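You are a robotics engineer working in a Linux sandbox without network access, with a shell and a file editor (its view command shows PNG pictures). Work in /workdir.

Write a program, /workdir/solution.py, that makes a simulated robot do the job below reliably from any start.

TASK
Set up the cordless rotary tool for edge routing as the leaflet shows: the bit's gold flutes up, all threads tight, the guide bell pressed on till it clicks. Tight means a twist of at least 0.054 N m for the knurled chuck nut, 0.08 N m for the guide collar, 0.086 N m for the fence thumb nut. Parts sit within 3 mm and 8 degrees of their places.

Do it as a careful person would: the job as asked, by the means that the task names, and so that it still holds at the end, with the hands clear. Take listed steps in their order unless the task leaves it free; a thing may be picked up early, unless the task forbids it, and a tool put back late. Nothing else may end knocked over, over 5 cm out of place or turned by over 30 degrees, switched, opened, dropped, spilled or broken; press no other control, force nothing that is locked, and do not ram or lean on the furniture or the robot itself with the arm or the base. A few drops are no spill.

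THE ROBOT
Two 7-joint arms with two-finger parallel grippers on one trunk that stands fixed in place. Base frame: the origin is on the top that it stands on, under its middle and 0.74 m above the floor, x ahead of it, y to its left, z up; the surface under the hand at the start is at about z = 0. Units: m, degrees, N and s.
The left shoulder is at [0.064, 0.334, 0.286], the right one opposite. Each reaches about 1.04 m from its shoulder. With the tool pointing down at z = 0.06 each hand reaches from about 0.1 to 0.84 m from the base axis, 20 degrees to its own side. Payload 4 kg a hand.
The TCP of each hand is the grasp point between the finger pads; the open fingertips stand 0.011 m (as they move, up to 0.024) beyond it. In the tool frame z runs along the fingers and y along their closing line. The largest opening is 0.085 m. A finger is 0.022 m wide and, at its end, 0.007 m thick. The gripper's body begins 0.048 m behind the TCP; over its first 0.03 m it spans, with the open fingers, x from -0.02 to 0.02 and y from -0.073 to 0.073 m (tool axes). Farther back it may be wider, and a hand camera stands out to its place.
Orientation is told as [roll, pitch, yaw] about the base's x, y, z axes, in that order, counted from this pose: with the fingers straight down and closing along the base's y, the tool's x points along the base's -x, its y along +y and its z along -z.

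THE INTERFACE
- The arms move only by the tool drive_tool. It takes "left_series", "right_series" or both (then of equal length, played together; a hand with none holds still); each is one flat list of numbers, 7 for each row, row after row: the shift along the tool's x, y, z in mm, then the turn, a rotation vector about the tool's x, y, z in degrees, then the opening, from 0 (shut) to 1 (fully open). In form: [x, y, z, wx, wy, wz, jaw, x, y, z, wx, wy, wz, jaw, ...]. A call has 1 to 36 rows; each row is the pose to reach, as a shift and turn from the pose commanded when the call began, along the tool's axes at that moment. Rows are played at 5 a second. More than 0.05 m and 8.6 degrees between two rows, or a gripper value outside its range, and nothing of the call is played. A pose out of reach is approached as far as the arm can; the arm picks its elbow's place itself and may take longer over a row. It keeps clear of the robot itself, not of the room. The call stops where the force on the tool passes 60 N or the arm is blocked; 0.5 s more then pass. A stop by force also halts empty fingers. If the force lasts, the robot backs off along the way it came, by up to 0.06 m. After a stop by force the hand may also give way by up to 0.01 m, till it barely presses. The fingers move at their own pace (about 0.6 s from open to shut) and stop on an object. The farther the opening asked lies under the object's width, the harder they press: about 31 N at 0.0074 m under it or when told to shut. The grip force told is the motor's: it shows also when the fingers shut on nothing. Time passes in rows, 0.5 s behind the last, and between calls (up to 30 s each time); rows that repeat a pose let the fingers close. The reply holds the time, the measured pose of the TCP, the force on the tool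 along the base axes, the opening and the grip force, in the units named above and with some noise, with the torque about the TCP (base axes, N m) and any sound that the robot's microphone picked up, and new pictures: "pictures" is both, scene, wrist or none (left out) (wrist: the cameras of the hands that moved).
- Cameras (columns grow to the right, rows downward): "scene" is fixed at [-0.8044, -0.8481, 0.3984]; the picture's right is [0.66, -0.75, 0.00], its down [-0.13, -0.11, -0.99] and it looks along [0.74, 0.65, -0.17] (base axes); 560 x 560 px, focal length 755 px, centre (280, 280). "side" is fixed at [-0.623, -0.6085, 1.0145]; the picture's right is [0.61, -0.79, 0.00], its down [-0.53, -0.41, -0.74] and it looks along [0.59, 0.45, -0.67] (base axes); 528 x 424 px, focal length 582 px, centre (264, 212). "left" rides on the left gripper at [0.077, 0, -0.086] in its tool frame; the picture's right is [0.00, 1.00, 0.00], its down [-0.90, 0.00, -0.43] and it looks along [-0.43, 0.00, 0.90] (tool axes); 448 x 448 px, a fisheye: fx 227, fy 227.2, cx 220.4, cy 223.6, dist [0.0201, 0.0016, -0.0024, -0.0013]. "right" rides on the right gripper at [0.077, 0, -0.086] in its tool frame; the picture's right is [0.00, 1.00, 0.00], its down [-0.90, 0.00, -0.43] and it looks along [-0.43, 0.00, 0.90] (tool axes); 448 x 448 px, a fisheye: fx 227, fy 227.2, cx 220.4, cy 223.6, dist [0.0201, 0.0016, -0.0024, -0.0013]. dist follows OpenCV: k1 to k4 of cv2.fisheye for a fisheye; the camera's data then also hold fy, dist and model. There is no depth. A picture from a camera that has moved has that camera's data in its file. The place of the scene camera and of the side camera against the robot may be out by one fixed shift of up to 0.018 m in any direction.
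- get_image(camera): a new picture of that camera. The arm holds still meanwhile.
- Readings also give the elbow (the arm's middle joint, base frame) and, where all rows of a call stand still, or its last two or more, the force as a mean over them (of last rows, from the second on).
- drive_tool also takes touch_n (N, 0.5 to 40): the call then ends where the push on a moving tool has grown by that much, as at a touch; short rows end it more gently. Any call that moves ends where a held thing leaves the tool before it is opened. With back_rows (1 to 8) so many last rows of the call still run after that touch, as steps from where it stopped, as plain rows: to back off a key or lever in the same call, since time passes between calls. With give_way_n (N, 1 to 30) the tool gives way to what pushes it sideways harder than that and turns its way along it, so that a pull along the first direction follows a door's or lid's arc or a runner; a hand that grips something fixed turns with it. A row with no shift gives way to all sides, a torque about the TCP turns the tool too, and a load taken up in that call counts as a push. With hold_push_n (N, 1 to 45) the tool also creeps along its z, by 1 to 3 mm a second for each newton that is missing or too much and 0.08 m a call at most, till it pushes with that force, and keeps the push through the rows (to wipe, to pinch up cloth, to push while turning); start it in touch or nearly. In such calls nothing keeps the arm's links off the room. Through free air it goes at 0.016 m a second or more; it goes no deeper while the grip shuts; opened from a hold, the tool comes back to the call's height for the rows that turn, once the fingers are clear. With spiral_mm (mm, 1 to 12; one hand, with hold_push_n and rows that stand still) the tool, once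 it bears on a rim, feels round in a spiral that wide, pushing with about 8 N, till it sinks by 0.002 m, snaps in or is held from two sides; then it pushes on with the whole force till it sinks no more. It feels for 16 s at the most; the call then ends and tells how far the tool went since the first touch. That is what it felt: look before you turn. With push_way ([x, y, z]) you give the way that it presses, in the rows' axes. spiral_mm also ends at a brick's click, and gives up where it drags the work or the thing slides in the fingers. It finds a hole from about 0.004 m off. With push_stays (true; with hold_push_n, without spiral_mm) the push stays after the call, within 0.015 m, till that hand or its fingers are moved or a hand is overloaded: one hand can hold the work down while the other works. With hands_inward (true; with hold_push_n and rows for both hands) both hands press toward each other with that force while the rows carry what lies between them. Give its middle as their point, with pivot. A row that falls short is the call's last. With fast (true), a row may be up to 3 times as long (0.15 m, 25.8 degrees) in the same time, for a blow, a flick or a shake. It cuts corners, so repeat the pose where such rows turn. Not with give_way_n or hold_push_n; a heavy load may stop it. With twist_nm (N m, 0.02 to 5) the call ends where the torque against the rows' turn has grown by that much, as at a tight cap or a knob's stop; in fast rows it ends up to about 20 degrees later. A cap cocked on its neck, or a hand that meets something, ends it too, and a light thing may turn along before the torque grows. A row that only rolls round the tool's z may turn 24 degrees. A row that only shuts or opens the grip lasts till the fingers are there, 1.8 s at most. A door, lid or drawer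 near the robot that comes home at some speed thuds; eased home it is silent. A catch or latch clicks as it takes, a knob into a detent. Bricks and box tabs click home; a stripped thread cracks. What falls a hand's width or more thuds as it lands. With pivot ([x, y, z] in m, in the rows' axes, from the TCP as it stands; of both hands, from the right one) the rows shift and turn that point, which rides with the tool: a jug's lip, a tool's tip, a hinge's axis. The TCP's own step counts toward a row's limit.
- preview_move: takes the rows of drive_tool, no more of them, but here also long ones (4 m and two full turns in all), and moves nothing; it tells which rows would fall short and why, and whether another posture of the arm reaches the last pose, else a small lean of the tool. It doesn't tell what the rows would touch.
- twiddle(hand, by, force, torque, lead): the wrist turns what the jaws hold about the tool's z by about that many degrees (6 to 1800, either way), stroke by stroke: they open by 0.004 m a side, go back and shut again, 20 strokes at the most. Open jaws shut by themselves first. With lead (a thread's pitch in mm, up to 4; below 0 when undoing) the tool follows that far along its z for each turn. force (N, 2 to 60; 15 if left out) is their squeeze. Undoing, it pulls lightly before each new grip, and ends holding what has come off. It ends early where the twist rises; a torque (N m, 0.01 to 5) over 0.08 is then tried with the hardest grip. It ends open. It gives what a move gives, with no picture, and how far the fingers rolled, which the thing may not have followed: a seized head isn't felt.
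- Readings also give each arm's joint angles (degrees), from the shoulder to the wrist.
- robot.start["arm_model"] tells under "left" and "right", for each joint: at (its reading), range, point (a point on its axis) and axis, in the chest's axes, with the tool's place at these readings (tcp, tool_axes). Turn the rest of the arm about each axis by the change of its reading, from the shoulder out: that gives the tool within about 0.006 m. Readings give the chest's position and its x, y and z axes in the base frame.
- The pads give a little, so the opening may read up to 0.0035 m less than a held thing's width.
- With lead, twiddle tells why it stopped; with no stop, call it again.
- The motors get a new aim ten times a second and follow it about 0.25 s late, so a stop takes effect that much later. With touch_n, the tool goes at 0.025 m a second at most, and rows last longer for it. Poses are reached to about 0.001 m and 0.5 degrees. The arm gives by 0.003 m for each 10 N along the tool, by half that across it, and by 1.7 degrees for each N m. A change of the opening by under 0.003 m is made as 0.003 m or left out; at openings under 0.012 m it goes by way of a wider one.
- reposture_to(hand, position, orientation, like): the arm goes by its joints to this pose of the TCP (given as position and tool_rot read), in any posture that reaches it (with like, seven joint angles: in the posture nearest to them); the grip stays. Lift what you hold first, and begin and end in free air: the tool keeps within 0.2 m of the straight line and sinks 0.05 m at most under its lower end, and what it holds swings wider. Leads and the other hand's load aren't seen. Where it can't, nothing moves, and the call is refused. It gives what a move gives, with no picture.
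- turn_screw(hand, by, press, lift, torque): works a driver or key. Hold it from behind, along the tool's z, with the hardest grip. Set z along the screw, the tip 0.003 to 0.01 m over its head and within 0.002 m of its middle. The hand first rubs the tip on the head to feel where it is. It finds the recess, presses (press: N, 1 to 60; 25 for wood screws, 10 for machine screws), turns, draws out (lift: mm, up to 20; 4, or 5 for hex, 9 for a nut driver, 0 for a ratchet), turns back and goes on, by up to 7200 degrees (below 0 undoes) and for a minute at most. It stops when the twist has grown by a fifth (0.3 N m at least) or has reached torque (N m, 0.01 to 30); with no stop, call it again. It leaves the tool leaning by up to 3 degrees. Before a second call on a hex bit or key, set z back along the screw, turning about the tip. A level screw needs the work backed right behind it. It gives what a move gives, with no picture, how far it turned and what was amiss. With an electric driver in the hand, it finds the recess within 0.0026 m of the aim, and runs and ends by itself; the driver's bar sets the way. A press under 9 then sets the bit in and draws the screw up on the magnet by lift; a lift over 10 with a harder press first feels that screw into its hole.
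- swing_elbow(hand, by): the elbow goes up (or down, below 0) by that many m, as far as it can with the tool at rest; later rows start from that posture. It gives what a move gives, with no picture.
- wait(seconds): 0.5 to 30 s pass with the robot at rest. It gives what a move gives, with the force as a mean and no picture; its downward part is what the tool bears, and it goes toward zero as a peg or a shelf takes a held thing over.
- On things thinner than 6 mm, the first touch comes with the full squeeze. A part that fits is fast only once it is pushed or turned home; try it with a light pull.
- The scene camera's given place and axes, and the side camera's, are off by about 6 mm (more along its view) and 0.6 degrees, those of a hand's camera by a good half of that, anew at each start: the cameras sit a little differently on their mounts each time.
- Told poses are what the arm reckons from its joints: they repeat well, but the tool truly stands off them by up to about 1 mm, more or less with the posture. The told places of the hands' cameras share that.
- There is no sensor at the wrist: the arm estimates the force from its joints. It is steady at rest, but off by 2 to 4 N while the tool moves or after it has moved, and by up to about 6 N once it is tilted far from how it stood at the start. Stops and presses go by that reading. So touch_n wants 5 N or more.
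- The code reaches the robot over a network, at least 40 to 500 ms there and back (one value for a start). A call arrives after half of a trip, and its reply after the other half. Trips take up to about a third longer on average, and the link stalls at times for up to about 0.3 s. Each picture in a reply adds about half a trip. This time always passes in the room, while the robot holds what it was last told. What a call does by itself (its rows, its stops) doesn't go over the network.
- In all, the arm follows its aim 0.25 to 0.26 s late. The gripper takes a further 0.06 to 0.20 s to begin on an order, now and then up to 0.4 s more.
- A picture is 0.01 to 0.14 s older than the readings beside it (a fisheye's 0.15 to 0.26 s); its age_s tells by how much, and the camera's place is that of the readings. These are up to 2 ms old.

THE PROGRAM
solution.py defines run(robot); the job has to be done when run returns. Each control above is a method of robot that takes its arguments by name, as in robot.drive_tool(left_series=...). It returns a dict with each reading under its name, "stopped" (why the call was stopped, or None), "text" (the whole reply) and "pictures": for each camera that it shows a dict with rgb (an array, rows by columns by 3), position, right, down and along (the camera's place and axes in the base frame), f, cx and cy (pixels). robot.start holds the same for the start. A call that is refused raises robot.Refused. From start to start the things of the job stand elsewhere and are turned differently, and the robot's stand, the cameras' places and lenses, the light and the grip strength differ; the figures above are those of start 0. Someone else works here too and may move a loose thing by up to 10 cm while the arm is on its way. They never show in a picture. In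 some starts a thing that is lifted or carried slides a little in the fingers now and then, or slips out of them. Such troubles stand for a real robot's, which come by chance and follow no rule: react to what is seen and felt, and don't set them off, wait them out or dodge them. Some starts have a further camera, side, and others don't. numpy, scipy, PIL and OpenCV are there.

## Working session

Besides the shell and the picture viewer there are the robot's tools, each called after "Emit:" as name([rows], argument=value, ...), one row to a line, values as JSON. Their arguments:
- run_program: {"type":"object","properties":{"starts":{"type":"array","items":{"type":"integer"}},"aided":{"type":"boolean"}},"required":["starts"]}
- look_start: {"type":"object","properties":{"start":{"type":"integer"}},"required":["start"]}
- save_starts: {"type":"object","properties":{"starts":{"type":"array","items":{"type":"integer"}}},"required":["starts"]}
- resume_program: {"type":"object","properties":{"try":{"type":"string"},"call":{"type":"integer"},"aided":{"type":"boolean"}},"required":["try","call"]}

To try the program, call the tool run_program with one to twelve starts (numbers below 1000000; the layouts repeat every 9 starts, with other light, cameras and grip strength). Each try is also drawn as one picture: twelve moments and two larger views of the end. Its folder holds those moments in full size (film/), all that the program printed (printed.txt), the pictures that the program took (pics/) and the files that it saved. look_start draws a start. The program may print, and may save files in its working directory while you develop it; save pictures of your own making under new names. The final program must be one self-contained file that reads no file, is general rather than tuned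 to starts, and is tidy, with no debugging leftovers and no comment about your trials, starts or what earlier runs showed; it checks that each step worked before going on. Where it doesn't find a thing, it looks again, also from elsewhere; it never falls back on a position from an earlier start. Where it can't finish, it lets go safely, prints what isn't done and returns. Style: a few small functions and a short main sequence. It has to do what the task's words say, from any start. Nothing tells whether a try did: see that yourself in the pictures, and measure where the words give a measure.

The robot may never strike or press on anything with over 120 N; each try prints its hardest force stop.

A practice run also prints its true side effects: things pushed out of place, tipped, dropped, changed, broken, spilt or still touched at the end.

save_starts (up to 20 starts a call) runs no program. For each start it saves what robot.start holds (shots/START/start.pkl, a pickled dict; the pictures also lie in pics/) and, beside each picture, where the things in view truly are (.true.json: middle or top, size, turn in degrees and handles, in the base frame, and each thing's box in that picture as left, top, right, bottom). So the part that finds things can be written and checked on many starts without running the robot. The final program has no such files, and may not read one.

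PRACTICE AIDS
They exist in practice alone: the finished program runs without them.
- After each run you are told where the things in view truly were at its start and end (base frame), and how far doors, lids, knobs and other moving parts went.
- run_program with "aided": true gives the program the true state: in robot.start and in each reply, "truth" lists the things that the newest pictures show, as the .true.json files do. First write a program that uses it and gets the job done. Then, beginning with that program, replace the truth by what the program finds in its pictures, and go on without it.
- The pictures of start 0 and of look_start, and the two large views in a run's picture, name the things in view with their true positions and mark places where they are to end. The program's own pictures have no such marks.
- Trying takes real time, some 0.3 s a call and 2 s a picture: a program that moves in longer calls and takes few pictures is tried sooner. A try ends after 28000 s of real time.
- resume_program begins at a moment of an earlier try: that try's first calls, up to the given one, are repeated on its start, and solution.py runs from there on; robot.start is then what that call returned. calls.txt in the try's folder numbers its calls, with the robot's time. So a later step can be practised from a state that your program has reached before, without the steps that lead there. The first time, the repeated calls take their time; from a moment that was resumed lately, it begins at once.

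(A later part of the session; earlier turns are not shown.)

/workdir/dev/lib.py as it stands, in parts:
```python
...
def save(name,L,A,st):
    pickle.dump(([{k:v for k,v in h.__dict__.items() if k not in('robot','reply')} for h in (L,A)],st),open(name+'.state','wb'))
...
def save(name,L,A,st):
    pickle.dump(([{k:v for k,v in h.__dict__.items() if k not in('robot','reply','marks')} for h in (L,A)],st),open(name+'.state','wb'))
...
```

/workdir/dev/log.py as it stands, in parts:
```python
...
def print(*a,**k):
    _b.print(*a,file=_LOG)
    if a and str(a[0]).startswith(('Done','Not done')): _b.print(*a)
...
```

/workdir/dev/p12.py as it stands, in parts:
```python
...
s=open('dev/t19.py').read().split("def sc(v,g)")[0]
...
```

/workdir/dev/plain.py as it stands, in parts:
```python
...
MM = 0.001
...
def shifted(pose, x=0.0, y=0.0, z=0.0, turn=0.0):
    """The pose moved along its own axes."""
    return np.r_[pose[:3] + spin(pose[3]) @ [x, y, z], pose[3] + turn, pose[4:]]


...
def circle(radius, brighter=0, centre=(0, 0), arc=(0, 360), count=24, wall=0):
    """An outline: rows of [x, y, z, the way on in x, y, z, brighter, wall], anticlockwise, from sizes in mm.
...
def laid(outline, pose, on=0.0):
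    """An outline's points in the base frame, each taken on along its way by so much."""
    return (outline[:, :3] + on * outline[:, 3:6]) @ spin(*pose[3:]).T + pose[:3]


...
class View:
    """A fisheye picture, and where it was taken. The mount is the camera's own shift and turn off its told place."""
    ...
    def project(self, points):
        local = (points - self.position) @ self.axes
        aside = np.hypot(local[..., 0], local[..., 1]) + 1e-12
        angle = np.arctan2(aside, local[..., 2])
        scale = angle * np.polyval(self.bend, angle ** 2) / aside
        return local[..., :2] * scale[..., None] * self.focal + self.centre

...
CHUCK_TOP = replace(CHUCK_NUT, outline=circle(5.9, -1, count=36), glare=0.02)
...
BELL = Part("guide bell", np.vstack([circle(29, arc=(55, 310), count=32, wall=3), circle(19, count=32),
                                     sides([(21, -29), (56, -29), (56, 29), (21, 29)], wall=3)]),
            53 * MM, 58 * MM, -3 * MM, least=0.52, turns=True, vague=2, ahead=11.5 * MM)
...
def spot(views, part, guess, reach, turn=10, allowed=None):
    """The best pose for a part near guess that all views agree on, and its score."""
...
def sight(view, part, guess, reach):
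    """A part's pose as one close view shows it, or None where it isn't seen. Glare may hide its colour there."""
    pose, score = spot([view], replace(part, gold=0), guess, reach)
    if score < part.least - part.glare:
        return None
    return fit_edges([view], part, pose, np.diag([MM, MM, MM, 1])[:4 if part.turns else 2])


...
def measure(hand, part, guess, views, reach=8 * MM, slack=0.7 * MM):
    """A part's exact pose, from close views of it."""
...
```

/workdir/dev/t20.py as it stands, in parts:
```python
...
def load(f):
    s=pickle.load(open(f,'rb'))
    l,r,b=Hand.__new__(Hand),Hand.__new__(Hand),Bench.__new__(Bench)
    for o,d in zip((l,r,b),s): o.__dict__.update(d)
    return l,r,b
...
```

Emit:
run_program(starts=[126,127,128,129,130,131,132,133,134,135,136,137])

```text
start 126: the program ran to its end; ended at 1443 s after 621 calls; force stops 0; side effects: none; picture: runs/084_start126/film.png
truly, at the start (base frame, m): fluted trimming bit middle [0.155, 0.13, 0.041], turned -90.0 degrees; edge fence middle [0.3, -0.306, 0.009], turned -117.0 degrees; knurled chuck nut middle [0.166, 0.168, 0.023], turned -89.0 degrees; guide collar middle [0.065, 0.132, 0.017], turned -57.0 degrees; guide bell middle [0.162, -0.203, 0.036], turned -87.0 degrees; fence thumb nut middle [0.037, -0.115, 0.007], turned -107.0 degrees; fence thumb nut middle [0.08, -0.207, 0.007], turned -65.0 degrees; edge guide leaflet middle [0.311, 0.076, 0.133], turned -97.0 degrees; cordless rotary tool middle [0.125, -0.05, 0.087], turned -90.0 degrees
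truly, at the end (base frame, m): fluted trimming bit middle [0.125, -0.05, 0.183], turned -83.0 degrees; edge fence middle [0.125, -0.082, 0.215], turned -91.0 degrees; knurled chuck nut middle [0.125, -0.05, 0.169], turned -43.0 degrees; guide collar middle [0.125, -0.05, 0.158], turned -73.0 degrees; guide bell middle [0.125, -0.064, 0.189], turned -91.0 degrees; fence thumb nut middle [0.104, -0.095, 0.223], turned -93.0 degrees; fence thumb nut middle [0.144, -0.096, 0.223], turned 156.0 degrees; cordless rotary tool middle [0.125, -0.05, 0.087], turned -90.0 degrees; worn sanding sleeve middle [0.125, -0.74, 0.117], turned -90.0 degrees; edge guide leaflet middle [0.311, 0.076, 0.133], turned -97.0 degrees; new rubber drum middle [0.145, -0.91, 0.03], turned -90.0 degrees; sander leaflet middle [0.339, -0.65, 0.133], turned -90.0 degrees
Step: finding the tool
Step: collet
Step: bit
Step: chuck nut
Step: guide collar
Step: guide bell
Step: fence
Step: first thumb nut
Step: second thumb nut
Done: the tool is set up for edge routing.

start 127: the program ran to its end; ended at 1422 s after 679 calls; force stops 0; side effects: none; picture: runs/084_start127/film.png
truly, at the start (base frame, m): collet middle [0.155, 0.08, 0.023], turned -90.0 degrees; fluted trimming bit middle [0.155, 0.13, 0.041], turned -90.0 degrees; edge fence middle [0.268, -0.243, 0.009], turned -59.0 degrees; knurled chuck nut middle [0.163, 0.188, 0.023], turned -95.0 degrees; guide collar middle [0.079, 0.12, 0.017], turned -119.0 degrees; guide bell middle [0.17, -0.224, 0.036], turned -68.0 degrees; fence thumb nut middle [0.081, -0.196, 0.007], turned -103.0 degrees; fence thumb nut middle [0.027, -0.14, 0.007], turned -103.0 degrees; edge guide leaflet middle [0.341, 0.106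, 0.133], turned -88.0 degrees; cordless rotary tool middle [0.125, -0.05, 0.087], turned -90.0 degrees
truly, at the end (base frame, m): edge fence middle [0.125, -0.082, 0.215], turned -90.0 degrees; knurled chuck nut middle [0.125, -0.05, 0.169], turned -138.0 degrees; guide collar middle [0.125, -0.05, 0.158], turned -149.0 degrees; guide bell middle [0.125, -0.063, 0.189], turned -90.0 degrees; fence thumb nut middle [0.105, -0.095, 0.223], turned 11.0 degrees; fence thumb nut middle [0.145, -0.095, 0.223], turned -86.0 degrees; cordless rotary tool middle [0.125, -0.05, 0.087], turned -89.0 degrees; edge guide leaflet middle [0.341, 0.106, 0.133], turned -88.0 degrees; new rubber drum middle [0.145, -0.91, 0.03], turned -90.0 degrees; sander leaflet middle [0.339, -0.65, 0.133], turned -90.0 degrees
Step: finding the tool
Step: collet
Step: bit
Step: chuck nut
Step: guide collar
Step: guide bell
Step: fence
Trying again: the fence slipped out of the fingers.
Step: first thumb nut
Step: second thumb nut
Done: the tool is set up for edge routing.

start 128: the program ran to its end; ended at 1553 s after 744 calls; force stops 0; side effects: none; picture: runs/084_start128/film.png
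truly, at the start (base frame, m): collet middle [0.155, 0.08, 0.023], turned -90.0 degrees; fluted trimming bit middle [0.155, 0.13, 0.041], turned -90.0 degrees; edge fence middle [0.26, -0.335, 0.009], turned -70.0 degrees; knurled chuck nut middle [0.153, 0.166, 0.023], turned -100.0 degrees; guide collar middle [0.029, 0.106, 0.017], turned -91.0 degrees; guide bell middle [0.272, -0.203, 0.036], turned -94.0 degrees; fence thumb nut middle [0.129, -0.213, 0.007], turned -98.0 degrees; fence thumb nut middle [-0.029, -0.251, 0.007], turned -72.0 degrees; edge guide leaflet middle [0.301, 0.15, 0.133], turned -93.0 degrees; cordless rotary tool middle [0.125, -0.05, 0.087], turned -90.0 degrees; sander leaflet middle [0.339, -0.65, 0.133], turned -90.0 degrees
truly, at the end (base frame, m): collet middle [0.125, -0.05, 0.165], turned -31.0 degrees; edge fence middle [0.124, -0.082, 0.215], turned -91.0 degrees; guide collar middle [0.125, -0.05, 0.158], turned -32.0 degrees; guide bell middle [0.125, -0.064, 0.189], turned -90.0 degrees; fence thumb nut middle [0.104, -0.095, 0.223], turned 129.0 degrees; fence thumb nut middle [0.144, -0.096, 0.223], turned -86.0 degrees; cordless rotary tool middle [0.125, -0.05, 0.087], turned -90.0 degrees; worn sanding sleeve middle [0.125, -0.74, 0.117], turned -90.0 degrees; edge guide leaflet middle [0.301, 0.15, 0.133], turned -93.0 degrees; new rubber drum middle [0.145, -0.91, 0.03], turned -90.0 degrees; sander leaflet middle [0.339, -0.65, 0.133], turned -90.0 degrees
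Step: finding the tool
Step: collet
Step: bit
Step: chuck nut
Step: guide collar
Step: guide bell
Step: fence
Step: first thumb nut
Step: second thumb nut
Done: the tool is set up for edge routing.

start 129: the program ran to its end; ended at 1465 s after 635 calls; force stops 0; side effects: none; picture: runs/084_start129/film.png
truly, at the start (base frame, m): collet middle [0.155, 0.08, 0.023], turned -90.0 degrees; fluted trimming bit middle [0.155, 0.13, 0.041], turned -90.0 degrees; edge fence middle [0.266, -0.3, 0.009], turned -76.0 degrees; knurled chuck nut middle [0.161, 0.157, 0.023], turned -94.0 degrees; guide collar middle [0.064, 0.118, 0.017], turned -86.0 degrees; guide bell middle [0.132, -0.179, 0.036], turned -94.0 degrees; fence thumb nut middle [0.058, -0.206, 0.007], turned -110.0 degrees; fence thumb nut middle [-0.011, -0.187, 0.007], turned -78.0 degrees; edge guide leaflet middle [0.295, 0.155, 0.133], turned -91.0 degrees; cordless rotary tool middle [0.125, -0.05, 0.087], turned -90.0 degrees; scrap tray middle [0.115, -0.52, 0.015], turned -90.0 degrees; sander leaflet middle [0.339, -0.65, 0.133], turned -90.0 degrees; worn sanding sleeve middle [0.125, -0.74, 0.117], turned -90.0 degrees
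truly, at the end (base frame, m): edge fence middle [0.126, -0.082, 0.215], turned -88.0 degrees; knurled chuck nut middle [0.125, -0.05, 0.169], turned -31.0 degrees; guide collar middle [0.125, -0.05, 0.158], turned -24.0 degrees; guide bell middle [0.126, -0.064, 0.189], turned -88.0 degrees; fence thumb nut middle [0.107, -0.096, 0.223], turned 4.0 degrees; fence thumb nut middle [0.147, -0.094, 0.223], turned -76.0 degrees; cordless rotary tool middle [0.125, -0.05, 0.087], turned -89.0 degrees; edge guide leaflet middle [0.295, 0.155, 0.133], turned -91.0 degrees; new rubber drum middle [0.145, -0.91, 0.03], turned -90.0 degrees; sander leaflet middle [0.339, -0.65, 0.133], turned -90.0 degrees
Step: finding the tool
Step: collet
Step: bit
Step: chuck nut
Step: guide collar
Step: guide bell
Step: fence
Step: first thumb nut
Trying again: the thumb nut has been moved.
Step: second thumb nut
Done: the tool is set up for edge routing.

start 130: the program ran to its end; ended at 1332 s after 693 calls; force stops 0; side effects: none; picture: runs/084_start130/film.png
truly, at the start (base frame, m): collet middle [0.155, 0.13, 0.023], turned -90.0 degrees; fluted trimming bit middle [0.155, 0.18, 0.041], turned -90.0 degrees; edge fence middle [0.256, -0.209, 0.009], turned -95.0 degrees; knurled chuck nut middle [0.141, 0.235, 0.023], turned -90.0 degrees; guide collar middle [0.034, 0.123, 0.017], turned -96.0 degrees; guide bell middle [0.15, -0.155, 0.036], turned -111.0 degrees; fence thumb nut middle [0.008, -0.13, 0.007], turned -103.0 degrees; fence thumb nut middle [0.014, -0.088, 0.007], turned -81.0 degrees; edge guide leaflet middle [0.333, 0.119, 0.133], turned -91.0 degrees; cordless rotary tool middle [0.125, 0.0, 0.087], turned -90.0 degrees
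truly, at the end (base frame, m): fluted trimming bit middle [0.125, 0.001, 0.183], turned -87.0 degrees; edge fence middle [0.124, -0.031, 0.215], turned -91.0 degrees; knurled chuck nut middle [0.125, 0.0, 0.169], turned -111.0 degrees; guide collar middle [0.125, 0.0, 0.158], turned -51.0 degrees; guide bell middle [0.125, -0.013, 0.189], turned -90.0 degrees; fence thumb nut middle [0.144, -0.045, 0.223], turned -96.0 degrees; fence thumb nut middle [0.104, -0.045, 0.223], turned -74.0 degrees; cordless rotary tool middle [0.125, 0.0, 0.087], turned -90.0 degrees; worn sanding sleeve middle [0.125, -0.69, 0.117], turned -90.0 degrees; edge guide leaflet middle [0.333, 0.119, 0.133], turned -91.0 degrees; new rubber drum middle [0.145, -0.86, 0.03], turned -90.0 degrees
Step: finding the tool
Step: collet
Step: bit
Step: chuck nut
Step: guide collar
Step: guide bell
Step: fence
Step: first thumb nut
Trying again: the thumb nut has been moved.
Step: second thumb nut
Done: the tool is set up for edge routing.

start 131: the program ran to its end; ended at 1370 s after 665 calls; force stops 0; side effects: none; picture: runs/084_start131/film.png
truly, at the start (base frame, m): collet middle [0.155, 0.08, 0.023], turned -90.0 degrees; fluted trimming bit middle [0.155, 0.13, 0.041], turned -90.0 degrees; edge fence middle [0.228, -0.331, 0.009], turned -72.0 degrees; knurled chuck nut middle [0.165, 0.177, 0.023], turned -88.0 degrees; guide collar middle [0.087, 0.149, 0.017], turned -114.0 degrees; guide bell middle [0.211, -0.179, 0.036], turned -99.0 degrees; fence thumb nut middle [0.012, -0.135, 0.007], turned -110.0 degrees; fence thumb nut middle [0.05, -0.111, 0.007], turned -95.0 degrees; edge guide leaflet middle [0.307, 0.139, 0.133], turned -85.0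 degrees; sander leaflet middle [0.339, -0.65, 0.133], turned -90.0 degrees; cordless rotary tool middle [0.125, -0.05, 0.087], turned -90.0 degrees
truly, at the end (base frame, m): edge fence middle [0.125, -0.082, 0.215], turned -90.0 degrees; knurled chuck nut middle [0.125, -0.05, 0.169], turned -72.0 degrees; guide collar middle [0.125, -0.05, 0.158], turned -113.0 degrees; guide bell middle [0.125, -0.063, 0.189], turned -89.0 degrees; fence thumb nut middle [0.146, -0.095, 0.223], turned -117.0 degrees; fence thumb nut middle [0.106, -0.095, 0.223], turned -134.0 degrees; cordless rotary tool middle [0.125, -0.05, 0.087], turned -89.0 degrees; worn sanding sleeve middle [0.125, -0.74, 0.117], turned -90.0 degrees; edge guide leaflet middle [0.307, 0.139, 0.133], turned -85.0 degrees; new rubber drum middle [0.145, -0.91, 0.03], turned -90.0 degrees; sander leaflet middle [0.339, -0.65, 0.133], turned -90.0 degrees
Step: finding the tool
Step: collet
Step: bit
Step: chuck nut
Step: guide collar
Step: guide bell
Step: fence
Step: first thumb nut
Step: second thumb nut
Trying again: the thumb nut has been moved.
Done: the tool is set up for edge routing.

start 132: the program ran to its end; ended at 1429 s after 730 calls; force stops 0; side effects: none; picture: runs/084_start132/film.png
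truly, at the start (base frame, m): collet middle [0.155, 0.08, 0.023], turned -90.0 degrees; fluted trimming bit middle [0.155, 0.13, 0.041], turned -90.0 degrees; edge fence middle [0.16, -0.338, 0.009], turned -104.0 degrees; knurled chuck nut middle [0.164, 0.19, 0.023], turned -85.0 degrees; guide collar middle [0.01, 0.093, 0.017], turned -102.0 degrees; guide bell middle [0.227, -0.228, 0.036], turned -114.0 degrees; fence thumb nut middle [0.088, -0.151, 0.007], turned -123.0 degrees; fence thumb nut middle [-0.045, -0.201, 0.007], turned -107.0 degrees; edge guide leaflet middle [0.311, 0.096, 0.133], turned -86.0 degrees; cordless rotary tool middle [0.125, -0.05, 0.087], turned -90.0 degrees; sander leaflet middle [0.339, -0.65, 0.133], turned -90.0 degrees; scrap tray middle [0.115, -0.52, 0.015], turned -90.0 degrees
truly, at the end (base frame, m): fluted trimming bit middle [0.125, -0.05, 0.183], turned -149.0 degrees; edge fence middle [0.125, -0.082, 0.215], turned -90.0 degrees; knurled chuck nut middle [0.125, -0.05, 0.169], turned -103.0 degrees; guide collar middle [0.125, -0.05, 0.158], turned -43.0 degrees; guide bell middle [0.125, -0.064, 0.189], turned -90.0 degrees; fence thumb nut middle [0.105, -0.095, 0.223], turned 175.0 degrees; fence thumb nut middle [0.145, -0.095, 0.223], turned -102.0 degrees; cordless rotary tool middle [0.125, -0.05, 0.087], turned -90.0 degrees; worn sanding sleeve middle [0.125, -0.74, 0.117], turned -90.0 degrees; edge guide leaflet middle [0.311, 0.096, 0.133], turned -86.0 degrees; new rubber drum middle [0.145, -0.91, 0.03], turned -90.0 degrees; sander leaflet middle [0.339, -0.65, 0.133], turned -90.0 degrees
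Step: finding the tool
Step: collet
Step: bit
Step: chuck nut
Step: guide collar
Step: guide bell
Step: fence
Step: first thumb nut
Trying again: the thumb nut slipped out of the fingers.
Step: second thumb nut
Done: the tool is set up for edge routing.

start 133: the program ran to its end; ended at 1508 s after 734 calls; force stops 0; side effects: none; picture: runs/084_start133/film.png
truly, at the start (base frame, m): collet middle [0.155, 0.08, 0.023], turned -90.0 degrees; fluted trimming bit middle [0.155, 0.13, 0.041], turned -90.0 degrees; edge fence middle [0.29, -0.298, 0.009], turned -112.0 degrees; knurled chuck nut middle [0.164, 0.167, 0.023], turned -89.0 degrees; guide collar middle [0.091, 0.151, 0.017], turned -86.0 degrees; guide bell middle [0.173, -0.202, 0.036], turned -92.0 degrees; fence thumb nut middle [0.058, -0.183, 0.007], turned -91.0 degrees; fence thumb nut middle [0.024, -0.252, 0.007], turned -70.0 degrees; edge guide leaflet middle [0.313, 0.086, 0.133], turned -82.0 degrees; sander leaflet middle [0.339, -0.65, 0.133], turned -90.0 degrees; cordless rotary tool middle [0.125, -0.05, 0.087], turned -90.0 degrees; scrap tray middle [0.115, -0.52, 0.015], turned -90.0 degrees
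truly, at the end (base frame, m): fluted trimming bit middle [0.125, -0.05, 0.183], turned -90.0 degrees; edge fence middle [0.125, -0.082, 0.215], turned -90.0 degrees; knurled chuck nut middle [0.125, -0.05, 0.169], turned -43.0 degrees; guide collar middle [0.125, -0.05, 0.158], turned -85.0 degrees; guide bell middle [0.125, -0.064, 0.189], turned -90.0 degrees; fence thumb nut middle [0.105, -0.095, 0.223], turned -51.0 degrees; fence thumb nut middle [0.145, -0.095, 0.223], turned 164.0 degrees; cordless rotary tool middle [0.125, -0.05, 0.087], turned -89.0 degrees; worn sanding sleeve middle [0.125, -0.74, 0.117], turned -90.0 degrees; edge guide leaflet middle [0.313, 0.086, 0.133], turned -82.0 degrees; new rubber drum middle [0.145, -0.91, 0.03], turned -90.0 degrees; sander leaflet middle [0.339, -0.65, 0.133], turned -90.0 degrees
Step: finding the tool
Step: collet
Step: bit
Step: chuck nut
Step: guide collar
Step: guide bell
Step: fence
Trying again: the fence has been moved.
Step: first thumb nut
Step: second thumb nut
Done: the tool is set up for edge routing.

start 134: the program ran to its end; ended at 1399 s after 725 calls; force stops 0; side effects: none; picture: runs/084_start134/film.png
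truly, at the start (base frame, m): fluted trimming bit middle [0.155, 0.13, 0.041], turned -90.0 degrees; edge fence middle [0.28, -0.203, 0.009], turned -76.0 degrees; knurled chuck nut middle [0.148, 0.156, 0.023], turned -91.0 degrees; guide collar middle [0.055, 0.103, 0.017], turned -70.0 degrees; guide bell middle [0.178, -0.221, 0.036], turned -92.0 degrees; fence thumb nut middle [0.093, -0.186, 0.007], turned -108.0 degrees; fence thumb nut middle [-0.025, -0.122, 0.007], turned -112.0 degrees; edge guide leaflet middle [0.303, 0.159, 0.133], turned -96.0 degrees; cordless rotary tool middle [0.125, -0.05, 0.087], turned -90.0 degrees
truly, at the end (base frame, m): edge fence middle [0.126, -0.082, 0.215], turned -89.0 degrees; knurled chuck nut middle [0.125, -0.05, 0.169], turned 20.0 degrees; guide collar middle [0.125, -0.05, 0.158], turned 4.0 degrees; guide bell middle [0.125, -0.063, 0.189], turned -89.0 degrees; fence thumb nut middle [0.106, -0.095, 0.223], turned -178.0 degrees; fence thumb nut middle [0.146, -0.095, 0.223], turned -121.0 degrees; cordless rotary tool middle [0.125, -0.05, 0.087], turned -89.0 degrees; worn sanding sleeve middle [0.125, -0.74, 0.117], turned -90.0 degrees; edge guide leaflet middle [0.303, 0.159, 0.133], turned -96.0 degrees; new rubber drum middle [0.145, -0.91, 0.03], turned -90.0 degrees; sander leaflet middle [0.339, -0.65, 0.133], turned -90.0 degrees
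Step: finding the tool
Step: collet
Step: bit
Step: chuck nut
Step: guide collar
Step: guide bell
Step: fence
Trying again: the fence is not where it should be.
Trying again: the fence slipped out of the fingers.
Step: first thumb nut
Step: second thumb nut
Trying again: the thumb nut slipped out of the fingers.
Done: the tool is set up for edge routing.

start 135: the program ran to its end; ended at 1460 s after 619 calls; force stops 0; side effects: none; picture: runs/084_start135/film.png
truly, at the start (base frame, m): collet middle [0.155, 0.08, 0.023], turned -90.0 degrees; fluted trimming bit middle [0.155, 0.13, 0.041], turned -90.0 degrees; edge fence middle [0.3, -0.306, 0.009], turned -117.0 degrees; knurled chuck nut middle [0.166, 0.168, 0.023], turned -89.0 degrees; guide collar middle [0.065, 0.132, 0.017], turned -57.0 degrees; guide bell middle [0.162, -0.203, 0.036], turned -87.0 degrees; fence thumb nut middle [0.037, -0.115, 0.007], turned -107.0 degrees; fence thumb nut middle [0.08, -0.207, 0.007], turned -65.0 degrees; edge guide leaflet middle [0.311, 0.076, 0.133], turned -97.0 degrees; cordless rotary tool middle [0.125, -0.05, 0.087], turned -90.0 degrees; sander leaflet middle [0.339, -0.65, 0.133], turned -90.0 degrees
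truly, at the end (base frame, m): edge fence middle [0.125, -0.082, 0.215], turned -90.0 degrees; knurled chuck nut middle [0.125, -0.05, 0.169], turned -44.0 degrees; guide collar middle [0.125, -0.05, 0.158], turned -27.0 degrees; guide bell middle [0.125, -0.063, 0.189], turned -90.0 degrees; fence thumb nut middle [0.145, -0.095, 0.223], turned -101.0 degrees; fence thumb nut middle [0.105, -0.095, 0.223], turned 142.0 degrees; cordless rotary tool middle [0.125, -0.05, 0.087], turned -90.0 degrees; worn sanding sleeve middle [0.125, -0.74, 0.117], turned -90.0 degrees; edge guide leaflet middle [0.311, 0.076, 0.133], turned -97.0 degrees; new rubber drum middle [0.145, -0.91, 0.03], turned -90.0 degrees; sander leaflet middle [0.339, -0.65, 0.133], turned -90.0 degrees
Step: finding the tool
Step: collet
Step: bit
Step: chuck nut
Step: guide collar
Step: guide bell
Step: fence
Step: first thumb nut
Step: second thumb nut
Done: the tool is set up for edge routing.

start 136: the program ran to its end; ended at 1567 s after 792 calls; force stops 0; side effects: none; picture: runs/084_start136/film.png
truly, at the start (base frame, m): fluted trimming bit middle [0.155, 0.13, 0.041], turned -90.0 degrees; edge fence middle [0.268, -0.243, 0.009], turned -59.0 degrees; knurled chuck nut middle [0.163, 0.188, 0.023], turned -95.0 degrees; guide collar middle [0.079, 0.12, 0.017], turned -119.0 degrees; guide bell middle [0.17, -0.224, 0.036], turned -68.0 degrees; fence thumb nut middle [0.081, -0.196, 0.007], turned -103.0 degrees; fence thumb nut middle [0.027, -0.14, 0.007], turned -103.0 degrees; edge guide leaflet middle [0.341, 0.106, 0.133], turned -88.0 degrees; cordless rotary tool middle [0.125, -0.05, 0.087], turned -90.0 degrees
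truly, at the end (base frame, m): fluted trimming bit middle [0.124, -0.05, 0.183], turned -89.0 degrees; edge fence middle [0.124, -0.081, 0.215], turned -90.0 degrees; knurled chuck nut middle [0.125, -0.049, 0.169], turned -159.0 degrees; guide collar middle [0.125, -0.05, 0.158], turned -150.0 degrees; guide bell middle [0.125, -0.063, 0.189], turned -90.0 degrees; fence thumb nut middle [0.105, -0.095, 0.223], turned -175.0 degrees; fence thumb nut middle [0.145, -0.095, 0.223], turned -109.0 degrees; cordless rotary tool middle [0.125, -0.049, 0.087], turned -90.0 degrees; worn sanding sleeve middle [0.125, -0.74, 0.117], turned -90.0 degrees; edge guide leaflet middle [0.341, 0.106, 0.133], turned -88.0 degrees; new rubber drum middle [0.145, -0.91, 0.03], turned -90.0 degrees; sander leaflet middle [0.339, -0.65, 0.133], turned -90.0 degrees
Step: finding the tool
Step: collet
Step: bit
Step: chuck nut
Step: guide collar
Step: guide bell
Trying again: the guide bell does not sit in its place.
Trying again: the guide bell does not sit in its place.
Trying again: the guide bell does not sit in its place.
Trying again: the guide bell does not sit in its place.
Trying again: the guide bell does not sit in its place.
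Trying again: the guide bell does not sit in its place.
Trying again: the guide bell does not sit in its place.
Step: fence
Step: first thumb nut
Step: second thumb nut
Done: the tool is set up for edge routing.

start 137: the program ran to its end; ended at 1327 s after 654 calls; force stops 0; side effects: none; picture: runs/084_start137/film.png
truly, at the start (base frame, m): collet middle [0.155, 0.08, 0.023], turned -90.0 degrees; fluted trimming bit middle [0.155, 0.13, 0.041], turned -90.0 degrees; edge fence middle [0.26, -0.335, 0.009], turned -70.0 degrees; knurled chuck nut middle [0.153, 0.166, 0.023], turned -100.0 degrees; guide collar middle [0.029, 0.106, 0.017], turned -91.0 degrees; guide bell middle [0.272, -0.203, 0.036], turned -94.0 degrees; fence thumb nut middle [0.129, -0.213, 0.007], turned -98.0 degrees; fence thumb nut middle [-0.029, -0.251, 0.007], turned -72.0 degrees; edge guide leaflet middle [0.301, 0.15, 0.133], turned -93.0 degrees; sander leaflet middle [0.339, -0.65, 0.133], turned -90.0 degrees; cordless rotary tool middle [0.125, -0.05, 0.087], turned -90.0 degrees; worn sanding sleeve middle [0.125, -0.74, 0.117], turned -90.0 degrees; scrap tray middle [0.115, -0.52, 0.015], turned -90.0 degrees
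truly, at the end (base frame, m): edge fence middle [0.126, -0.082, 0.215], turned -88.0 degrees; guide collar middle [0.125, -0.05, 0.158], turned -15.0 degrees; guide bell middle [0.125, -0.063, 0.189], turned -88.0 degrees; fence thumb nut middle [0.146, -0.094, 0.223], turned 141.0 degrees; fence thumb nut middle [0.106, -0.096, 0.223], turned -74.0 degrees; cordless rotary tool middle [0.125, -0.05, 0.087], turned -89.0 degrees; worn sanding sleeve middle [0.125, -0.74, 0.117], turned -90.0 degrees; edge guide leaflet middle [0.301, 0.15, 0.133], turned -93.0 degrees; new rubber drum middle [0.145, -0.91, 0.03], turned -90.0 degrees; sander leaflet middle [0.339, -0.65, 0.133], turned -90.0 degrees
Step: finding the tool
Step: collet
Step: bit
Step: chuck nut
Step: guide collar
Step: guide bell
Step: fence
Step: first thumb nut
Step: second thumb nut
Done: the tool is set up for edge routing.
```

```bash
cd /workdir; ls runs/084_start136 | head; ls runs/084_start136/pics | wc -l; grep -n "get_image" runs/084_start136/calls.txt | tail -70 | cut -c1-120 | head -80
```

```text
calls.txt
film
film.png
pics
printed.txt
solution.py
270
404:404 723.3 s get_image
408:408 727.0 s get_image
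411:411 731.2 s get_image
418:418 740.2 s get_image
421:421 744.3 s get_image
424:424 747.2 s get_image
427:427 751.2 s get_image
431:431 755.0 s get_image
434:434 759.0 s get_image
442:442 769.2 s get_image
445:445 773.2 s get_image
448:448 776.2 s get_image
451:451 780.2 s get_image
455:455 784.0 s get_image
458:458 788.0 s get_image
469:469 802.1 s get_image
472:472 806.1 s get_image
475:475 809.0 s get_image
478:478 813.0 s get_image
482:482 816.9 s get_image
485:485 820.9 s get_image
492:492 830.0 s get_image
495:495 834.0 s get_image
498:498 836.9 s get_image
501:501 840.9 s get_image
505:505 844.7 s get_image
508:508 848.7 s get_image
519:519 862.9 s get_image
522:522 866.9 s get_image
525:525 869.8 s get_image
528:528 873.8 s get_image
532:532 877.6 s get_image
535:535 881.6 s get_image
542:542 890.5 s get_image
545:545 894.5 s get_image
548:548 897.4 s get_image
551:551 901.4 s get_image
555:555 905.2 s get_image
558:558 909.2 s get_image
567:567 920.7 s get_image
570:570 924.7 s get_image
573:573 927.6 s get_image
576:576 931.6 s get_image
584:584 939.0 s get_image
587:587 942.0 s get_image
594:594 964.7 s get_image
597:597 968.7 s get_image
602:602 974.5 s get_image
611:611 988.1 s get_image
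618:618 996.8 s get_image
637:637 1024.6 s get_image
640:640 1028.6 s get_image
648:648 1035.5 s get_image
651:651 1038.5 s get_image
658:658 1046.5 s get_image
661:661 1050.5 s get_image
666:666 1056.8 s get_image
677:677 1072.2 s get_image
684:684 1080.0 s get_image
713:713 1299.4 s get_image
716:716 1303.5 s get_image
724:724 1310.1 s get_image
727:727 1313.3 s get_image
734:734 1322.8 s get_image
737:737 1326.6 s get_image
742:742 1331.7 s get_image
753:753 1347.3 s get_image
760:760 1356.1 s get_image
786:786 1561.0 s get_image
789:789 1565.1 s get_image
```

View /workdir/runs/084_start136/film.png

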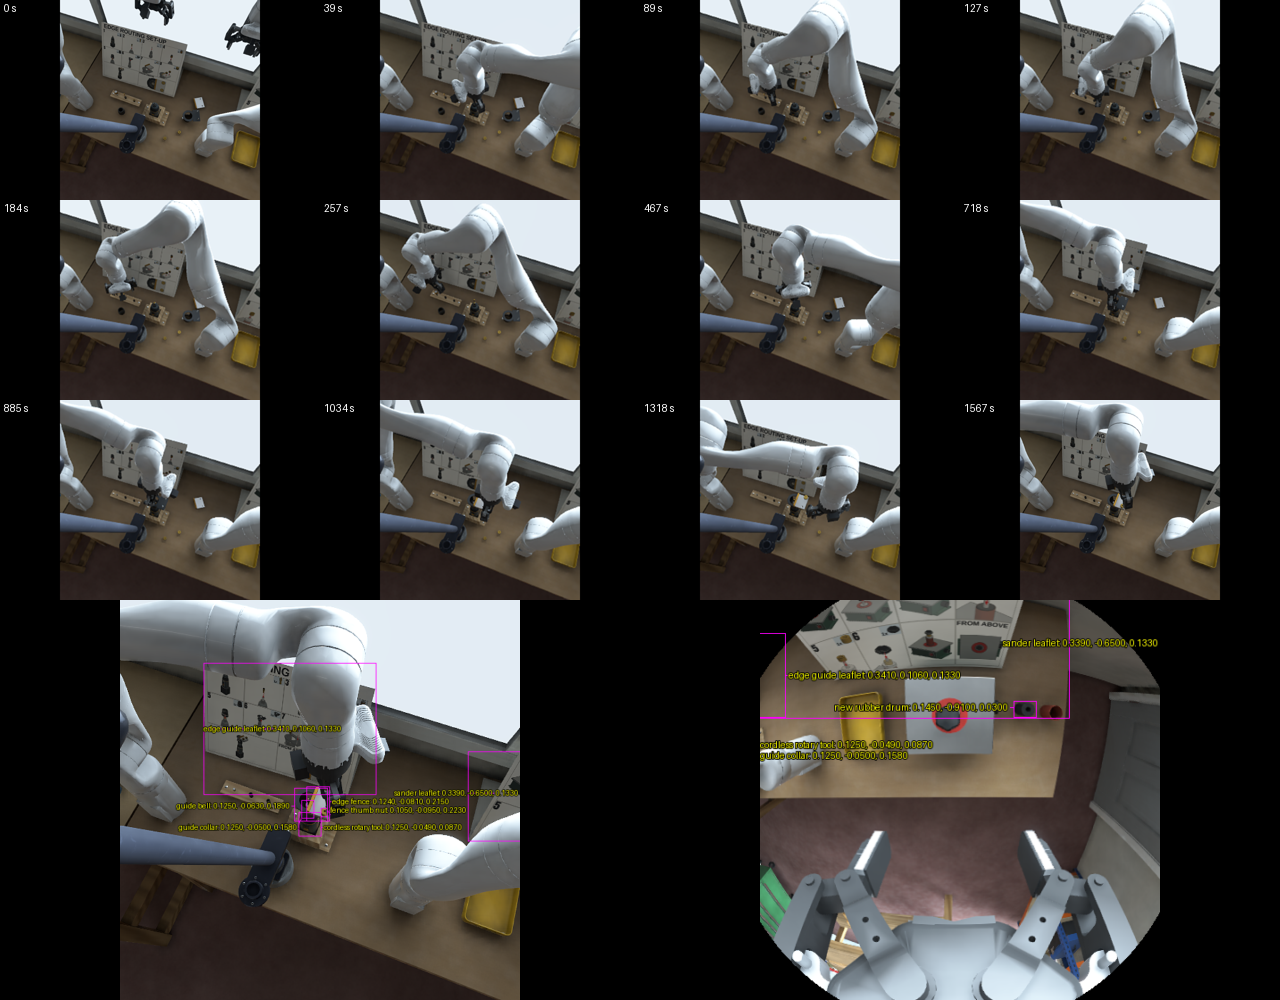

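```bash
cd /workdir; ls runs/084_start136/pics | sed -n 60,200p | tr '\n' ' '; echo; sed -n 300,415p runs/084_start136/calls.txt | cut -c1-90 | grep -v drive_tool; cat runs/084_start136/pics/$(ls runs/084_start136/pics | grep json | tail -1)
```

```text
192_right.png 196_right.json 196_right.png 206_right.json 206_right.png 209_right.json 209_right.png 218_right.json 218_right.png 221_right.json 221_right.png 226_right.json 226_right.png 235_right.json 235_right.png 243_right.json 243_right.png 269_right.json 269_right.png 273_right.json 273_right.png 281_right.json 281_right.png 284_right.json 284_right.png 291_right.json 291_right.png 295_right.json 295_right.png 300_right.json 300_right.png 308_right.json 308_right.png 316_right.json 316_right.png 335_right.json 335_right.png 338_right.json 338_right.png 346_right.json 346_right.png 354_left.json 354_left.png 357_left.json 357_left.png 361_left.json 361_left.png 364_left.json 364_left.png 367_left.json 367_left.png 374_left.json 374_left.png 377_left.json 377_left.png 384_left.json 384_left.png 387_left.json 387_left.png 393_left.json 393_left.png 405_left.json 405_left.png 412_left.json 412_left.png 440_left.json 440_left.png 443_left.json 443_left.png 447_left.json 447_left.png 450_left.json 450_left.png 454_left.json 454_left.png 457_left.json 457_left.png 464_left.json 464_left.png 467_left.json 467_left.png 470_left.json 470_left.png 473_left.json 473_left.png 477_left.json 477_left.png 481_left.json 481_left.png 489_left.json 489_left.png 492_left.json 492_left.png 495_left.json 495_left.png 498_left.json 498_left.png 502_left.json 502_left.png 505_left.json 505_left.png 517_left.json 517_left.png 520_left.json 520_left.png 523_left.json 523_left.png 526_left.json 526_left.png 530_left.json 530_left.png 533_left.json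 533_left.png 540_left.json 540_left.png 543_left.json 543_left.png 546_left.json 546_left.png 550_left.json 550_left.png 554_left.json 554_left.png 557_left.json 557_left.png 568_left.json 568_left.png 571_left.json 571_left.png 574_left.json 574_left.png 577_left.json 577_left.png 581_left.json 581_left.png 584_left.json 584_left.png 592_left.json 592_left.png 595_left.json 595_left.png 
300 580.0 s reposture_to
301 586.7 s reposture_to
302 588.7 s reposture_to
303 589.9 s wait
304 590.1 s get_image
305 592.4 s reposture_to
306 599.0 s reposture_to
307 599.2 s preview_move
311 604.8 s wait
312 605.0 s get_image
314 608.2 s wait
315 608.5 s get_image
317 611.7 s wait
318 611.9 s get_image
320 615.1 s wait
321 615.3 s get_image
323 618.5 s wait
324 618.7 s get_image
325 619.2 s preview_move
327 620.5 s preview_move
330 623.9 s wait
331 624.1 s get_image
333 626.9 s wait
334 627.1 s get_image
335 631.9 s preview_move
336 632.1 s preview_move
340 638.0 s wait
341 638.2 s get_image
343 642.0 s wait
344 642.2 s get_image
348 647.7 s wait
349 647.9 s get_image
360 666.4 s wait
361 666.6 s get_image
362 667.1 s preview_move
367 674.5 s wait
368 674.8 s get_image
394 712.0 s wait
395 712.2 s get_image
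397 716.2 s wait
398 716.4 s get_image
400 719.1 s wait
401 719.3 s get_image
403 723.1 s wait
404 723.3 s get_image
407 726.8 s wait
408 727.0 s get_image
410 731.0 s wait
411 731.2 s get_image
{"position": [0.1484, -0.158, 0.3534], "right": [-0.8194, -0.5732, 0.0019], "down": [-0.5164, 0.7396, 0.4317], "along": [-0.249, 0.3528, -0.902], "f": 227.0, "cx": 220.4, "cy": 223.6, "fy": 227.2, "dist": [0.0201, 0.0016, -0.0024, -0.0013], "model": "fisheye", "age_s": 0.219}
```

```bash
cd /workdir; cp solution.py dev/plain.py; cat > dev/t30.py <<'E'
import sys,json,glob,numpy as np
sys.path.insert(0,'dev')
from plain import *
from PIL import Image
D='runs/084_start136/pics/'
def pic(n):
    d=json.load(open(D+f'{n}_left.json')); d['rgb']=np.array(Image.open(D+f'{n}_left.png').convert('RGB')); return d
class Fake(Hand):
    def __init__(s):
        s.mount=np.zeros(6); s.mount_weight=np.diag(1 / np.array([0.003, 0.003, 0.004, 0.006, 0.006, 0.006]))
h=Fake()
V=lambda ns:[View(pic(n),h.mount) for n in ns]
nut=measure(h,CHUCK_TOP,np.r_[0.125,-0.05,0.180,-90],V([354,357,361,364,367]),reach=14*MM,slack=0.3*MM)
print(nut,h.mount)
b=measure(h,BELL,np.r_[0.17,-0.224,0.053,-68],V([384,387]),reach=25*MM); print(b,h.mount)
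goal=shifted(nut,z=26.5*MM)
for ns in ([440,443],[447,450],[454,457],[464,467],[470,473],[477,481],[489,492],[495,498]):
    vs=V(ns)
    print(ns,[np.round(spot([v],BELL,goal,4*MM)[1],2) for v in vs],end=' ')
    try:
        p=measure(h,BELL,goal,vs,reach=4*MM,slack=2*MM); print(np.round((p-goal)/[MM,MM,MM,1],2))
    except Unfinished as e: print(e)
Image.fromarray(np.hstack([pic(n)['rgb'] for n in (440,443,447)])).save('dev/o.png')
E
python3 dev/t30.py
```

```text
[ 1.24872329e-01 -4.82199727e-02  1.79980698e-01 -9.00000000e+01] [-2.33243429e-03  1.01042546e-03 -3.18297667e-03  8.18972631e-04
 -2.57638684e-03 -7.65359376e-05]
[ 1.63995706e-01 -2.11238617e-01  5.46456915e-02 -6.79161590e+01] [-0.00274083  0.00096099 -0.00199528  0.00182106 -0.00045057 -0.00017083]
[440, 443] [np.float32(0.71), np.float32(0.72)] [-0.61 -1.83  2.16 -1.49]
[447, 450] [np.float32(0.76), np.float32(0.71)] [-0.58 -2.    2.51 -0.51]
[454, 457] [np.float32(0.72), np.float32(0.73)] [-0.58 -1.91  2.14 -0.8 ]
[464, 467] [np.float32(0.71), np.float32(0.72)] [-0.65 -1.96  2.32 -1.5 ]
[470, 473] [np.float32(0.77), np.float32(0.72)] [-0.43 -2.    2.24 -0.46]
[477, 481] [np.float32(0.7), np.float32(0.72)] [-0.5  -2.08  2.3  -1.55]
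[489, 492] [np.float32(0.71), np.float32(0.73)] [-0.49 -2.1   2.51 -1.61]
[495, 498] [np.float32(0.76), np.float32(0.74)] [-0.28 -1.87  2.01 -0.52]
```

```bash
cd /workdir; cat >> dev/t30.py <<'E'
h=Fake()
vs=V([354,357,361,364,367]); g=np.r_[0.125,-0.05,0.180,-90]
tiles=[]
for v in vs:
    p=sight(v,CHUCK_TOP,g,14*MM); print(None if p is None else np.round(p*1000,2), spot([v],CHUCK_TOP,g,14*MM)[1])
    c=v.project(g[:3]); x,y=int(c[0])-30,int(c[1])-30
    im=cv2.resize(v.rgb[y:y+60,x:x+60].astype(np.uint8),None,fx=5,fy=5,interpolation=cv2.INTER_CUBIC)
    if p is not None:
        for q in v.project(laid(CHUCK_TOP.outline,p)): cv2.circle(im,(int((q[0]-x+.5)*5),int((q[1]-y+.5)*5)),1,(255,0,0),-1)
    tiles.append(im)
Image.fromarray(np.hstack(tiles)).save('dev/o.png')
E
python3 dev/t30.py | tail -5
```

```text
[ 1.2305e+02 -4.8960e+01  1.8000e+02 -9.0000e+04] 0.8381126
[ 1.2195e+02 -4.7150e+01  1.8000e+02 -9.0000e+04] 0.8714812
[ 1.225e+02 -4.951e+01  1.800e+02 -9.000e+04] 0.8223777
[ 1.2366e+02 -5.1050e+01  1.8000e+02 -9.0000e+04] 0.8598187
[ 1.2198e+02 -4.8840e+01  1.8000e+02 -9.0000e+04] 0.81383306
```

View /workdir/dev/o.png

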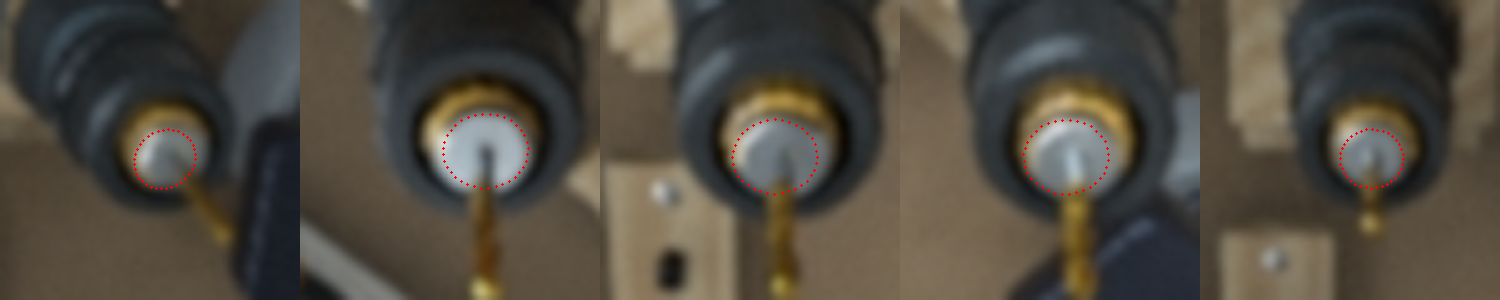

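```bash
cd /workdir; cat dev/log.py | head -80; grep -h "inspect\|sight_on_tool" runs/082_start105/log.txt | cut -c1-200
```

```text
import pickle as _pk, time as _time
import builtins as _b
_LOG=open('log.txt','a',buffering=1)
def print(*a,**k):
    _b.print(*a,file=_LOG)
    if a and str(a[0]).startswith(('Done','Not done')): _b.print(*a)
np.set_printoptions(precision=2,suppress=True,linewidth=260)
def _mm(p): return None if p is None else np.array(p,float)*([1e3]*3+[1]*(len(p)-3))
_N=[0]; _TRUTH={}; _HANDS=[]; _BENCH=[None]
class _Robot:
    def __init__(s,r): s._r=r; s.start=r.start; s.Refused=r.Refused
    def __getattr__(s,n):
        f=getattr(s._r,n)
        def g(**k):
            _N[0]+=1; r=f(**k)
            if n=='get_image': _note(r)
            if n=='preview_move': s.preview=r['text']
            return r
        return g
def _note(r):
    tr=r.get('truth')
    if not tr: return
    if isinstance(tr,dict): tr=tr.get('things',tr)
    held=[h for h in _HANDS if h.hold]
    for t in tr:
        c=np.array(t['centre']); key=t['name']; old=_TRUTH.setdefault(key,[])
        if held and held[0].hold.part.name in key and np.linalg.norm(c-held[0].position)<0.07:
            h=held[0]; print('    TRUE in hand',key,h.axes.T@(c-h.position)*1e3,'tilt',t['tilt'],'yaw',t['yaw']-h.aim[3],'w',h.width)
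        elif not any(np.linalg.norm(c-o)<0.0012 for o in old):
            if old and not ('thumb' in key and len(old)==1): print('    TRUE moved',key,c*1e3,'yaw',t['yaw'],'tilt',t['tilt'])
            old.append(c)
_read=Hand.read
def _r(self,reply):
    _read(self,reply); self.reply=reply; self.q=reply[self.side+'_joint angles']; self.force=reply[self.side+'_contact_force']
    if self not in _HANDS: _HANDS.append(self)
    x=[l for l in reply['text'].split('\n') if l and not l.startswith(('left_','right_','chest','t:','left joints','right joints','truth'))]
    if x and hasattr(self,'aim'): print('    ! #%d t=%.0f'%(_N[0],reply['t']),self.side[0],_mm(self.position),self.force,'w',self.width,' | '.join(x).replace('the force on the tool changed by as much as was asked; the commanded pose now lies on the row\'s line, as far along as the tool got','touch')[:230])
Hand.read=_r
def _wrap(owner,name,show):
    f=getattr(owner,name) if not isinstance(owner,dict) else owner[name]
    def g(*a,**k):
        r=f(*a,**k); show(r,*a,**k); return r
    if isinstance(owner,dict): owner[name]=g
    else: setattr(owner,name,g)
G=globals()
_wrap(G,'spot_standing',lambda r,v,p,*a,**k:print('    spot #%d'%_N[0],p.name,len(v),_mm(r[0]),'%.2f'%r[1]))
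_wrap(G,'sight',lambda r,v,p,*a,**k:r is not None or print('    not sighted #%d'%_N[0],p.name))
_wrap(G,'sight_held',lambda r,v,p,g:print('    sight_held #%d'%_N[0],p.name,_mm(r),'expected',_mm(g)))
_wrap(G,'suspects',lambda r,v,p,a:print('    suspects #%d'%_N[0],p.name,[_mm(x) for x in r]))
_wrap(G,'sight_closely',lambda r,v,p,a,*_:print('    sight_fallen #%d'%_N[0],p.name,_mm(a),r and (r[0].tilt,getattr(r[0],'aside',None),_mm(r[1]))))
_wrap(G,'hold_at',lambda r,*a:print('    hold',r.part.name,r.part.tilt,r.point*1e3,'lean',r.lean))
_wrap(G,'seating',lambda r,h,*a:h.hold.part.tilt and print('    seating',_mm(r)))
_wrap(Hand,'ease',lambda r,h,p:print('  ease',_mm(p),_mm(h.position)))
_wrap(G,'cross_flutes',lambda r,v,g:print('    flutes',_mm(r),'guess',_mm(g)))
_wrap(Hand,'triangulate',lambda r,h,p,s,g,sl:print('  tri',p.name,_mm(r),'guess',_mm(g),'mount',h.mount[:3]*1e3,np.degrees(h.mount[3:]),'each',*[_mm(x[1]) for x in s[:2]]))
_wrap(Hand,'settle',lambda r,h,pose:print('  settle #%d'%_N[0],_mm(pose),'miss',(h.position-pose[:3])*1e3,'q',np.round(h.q).astype(int)))
_wrap(Hand,'lower',lambda r,h,d:print('  lower',h.force,'top',_mm(held_pose(h)) if h.hold else ''))
_wrap(Hand,'move',lambda r,h,pose,*a,**k:r or print('  SHORT',_mm(pose),_mm(h.position),h.q))
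_wrap(Hand,'can_follow',lambda r,h,path,jaw:r or print('    cannot follow',_mm(path[-1]),'z',np.array([p[2] for p in path[:4]]),h.robot.preview[28:130],np.round(h.q).astype(int)))
_wrap(G,'reach_for',lambda r,h,b,p,*a:print('  plan',p.name,_mm(r[0]),[float(l[3]) for l in r[1]]))
_wrap(G,'shows_neck',lambda r,v,g:print('  NECK',r,[p is not None and '%.2f'%spot([x],THUMB_NECK,p,.4*MM)[1] for x in v for p in [sight(x,THUMB_NUT,g,4*MM)]]))
_wrap(G,'plan_set_down',lambda r,*a:print('  free place #%d'%_N[0],_mm(r[-1])))
_wrap(G,'shows_at',lambda r,v,p,pose:print('  shows #%d'%_N[0],p.name,r,_mm(pose),[h.width for h in _HANDS]))
_wrap(Hand,'go',lambda r,h,*a,**k:h.elbow[0]>0.26 and print('    ELBOW',h.elbow,_mm(h.aim),np.round(h.q).astype(int)))
_wrap(Hand,'twiddle',lambda r,h,*a:print('    q',np.round(h.q).astype(int)))
_wrap(G,'find_tool',lambda _,h,r:(_BENCH.__setitem__(0,r),print('  pegs',*r.pegs*1e3,r.rack[3])))
_wrap(Bench,'add_leaflet',lambda r,b,*a:print('  leaflet',b.boxes[-1][0]*1e3,np.degrees(np.arctan2(b.boxes[-1][1][1,1],b.boxes[-1][1][0,1]))))
_wrap(G,'feel_collet',lambda r,h,p:print('  FELT dz %.2f'%((r[2]-p[2])*1e3)))
_so=step_out
def step_out(h,b,j):
    p=h.aim.copy(); _so(h,b,j)
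    if apart(p,h.aim)>0.005: print('  STEP OUT #%d'%_N[0],_mm(p),_mm(h.aim))
import sys as _sys
def _score(r,v,p,g,*a,**k):
    f=_sys._getframe(2)
    if f.f_code.co_name=='sight':
        n=[]
        while f and len(n)<9: n.append(f.f_code.co_name); f=f.f_back
    SCORE collet sight_on_tool 0.43
    SCORE collet sight_on_tool 0.44
    SCORE chuck_nut sight_on_tool 0.33
    SCORE chuck_nut sight_on_tool 0.30
    SCORE guide_collar sight_on_tool 0.26
    SCORE guide_collar sight_on_tool 0.25
    SCORE guide_bell sight_on_tool 0.20
    SCORE guide_bell sight_on_tool 0.18
    SCORE fence sight_on_tool 0.39
    SCORE fence sight_on_tool 0.34
    SCORE thumb_nut sight_on_tool 0.40
    SCORE thumb_nut sight_on_tool 0.32
    SCORE thumb_nut sight_on_tool 0.41
    SCORE thumb_nut sight_on_tool 0.30
```

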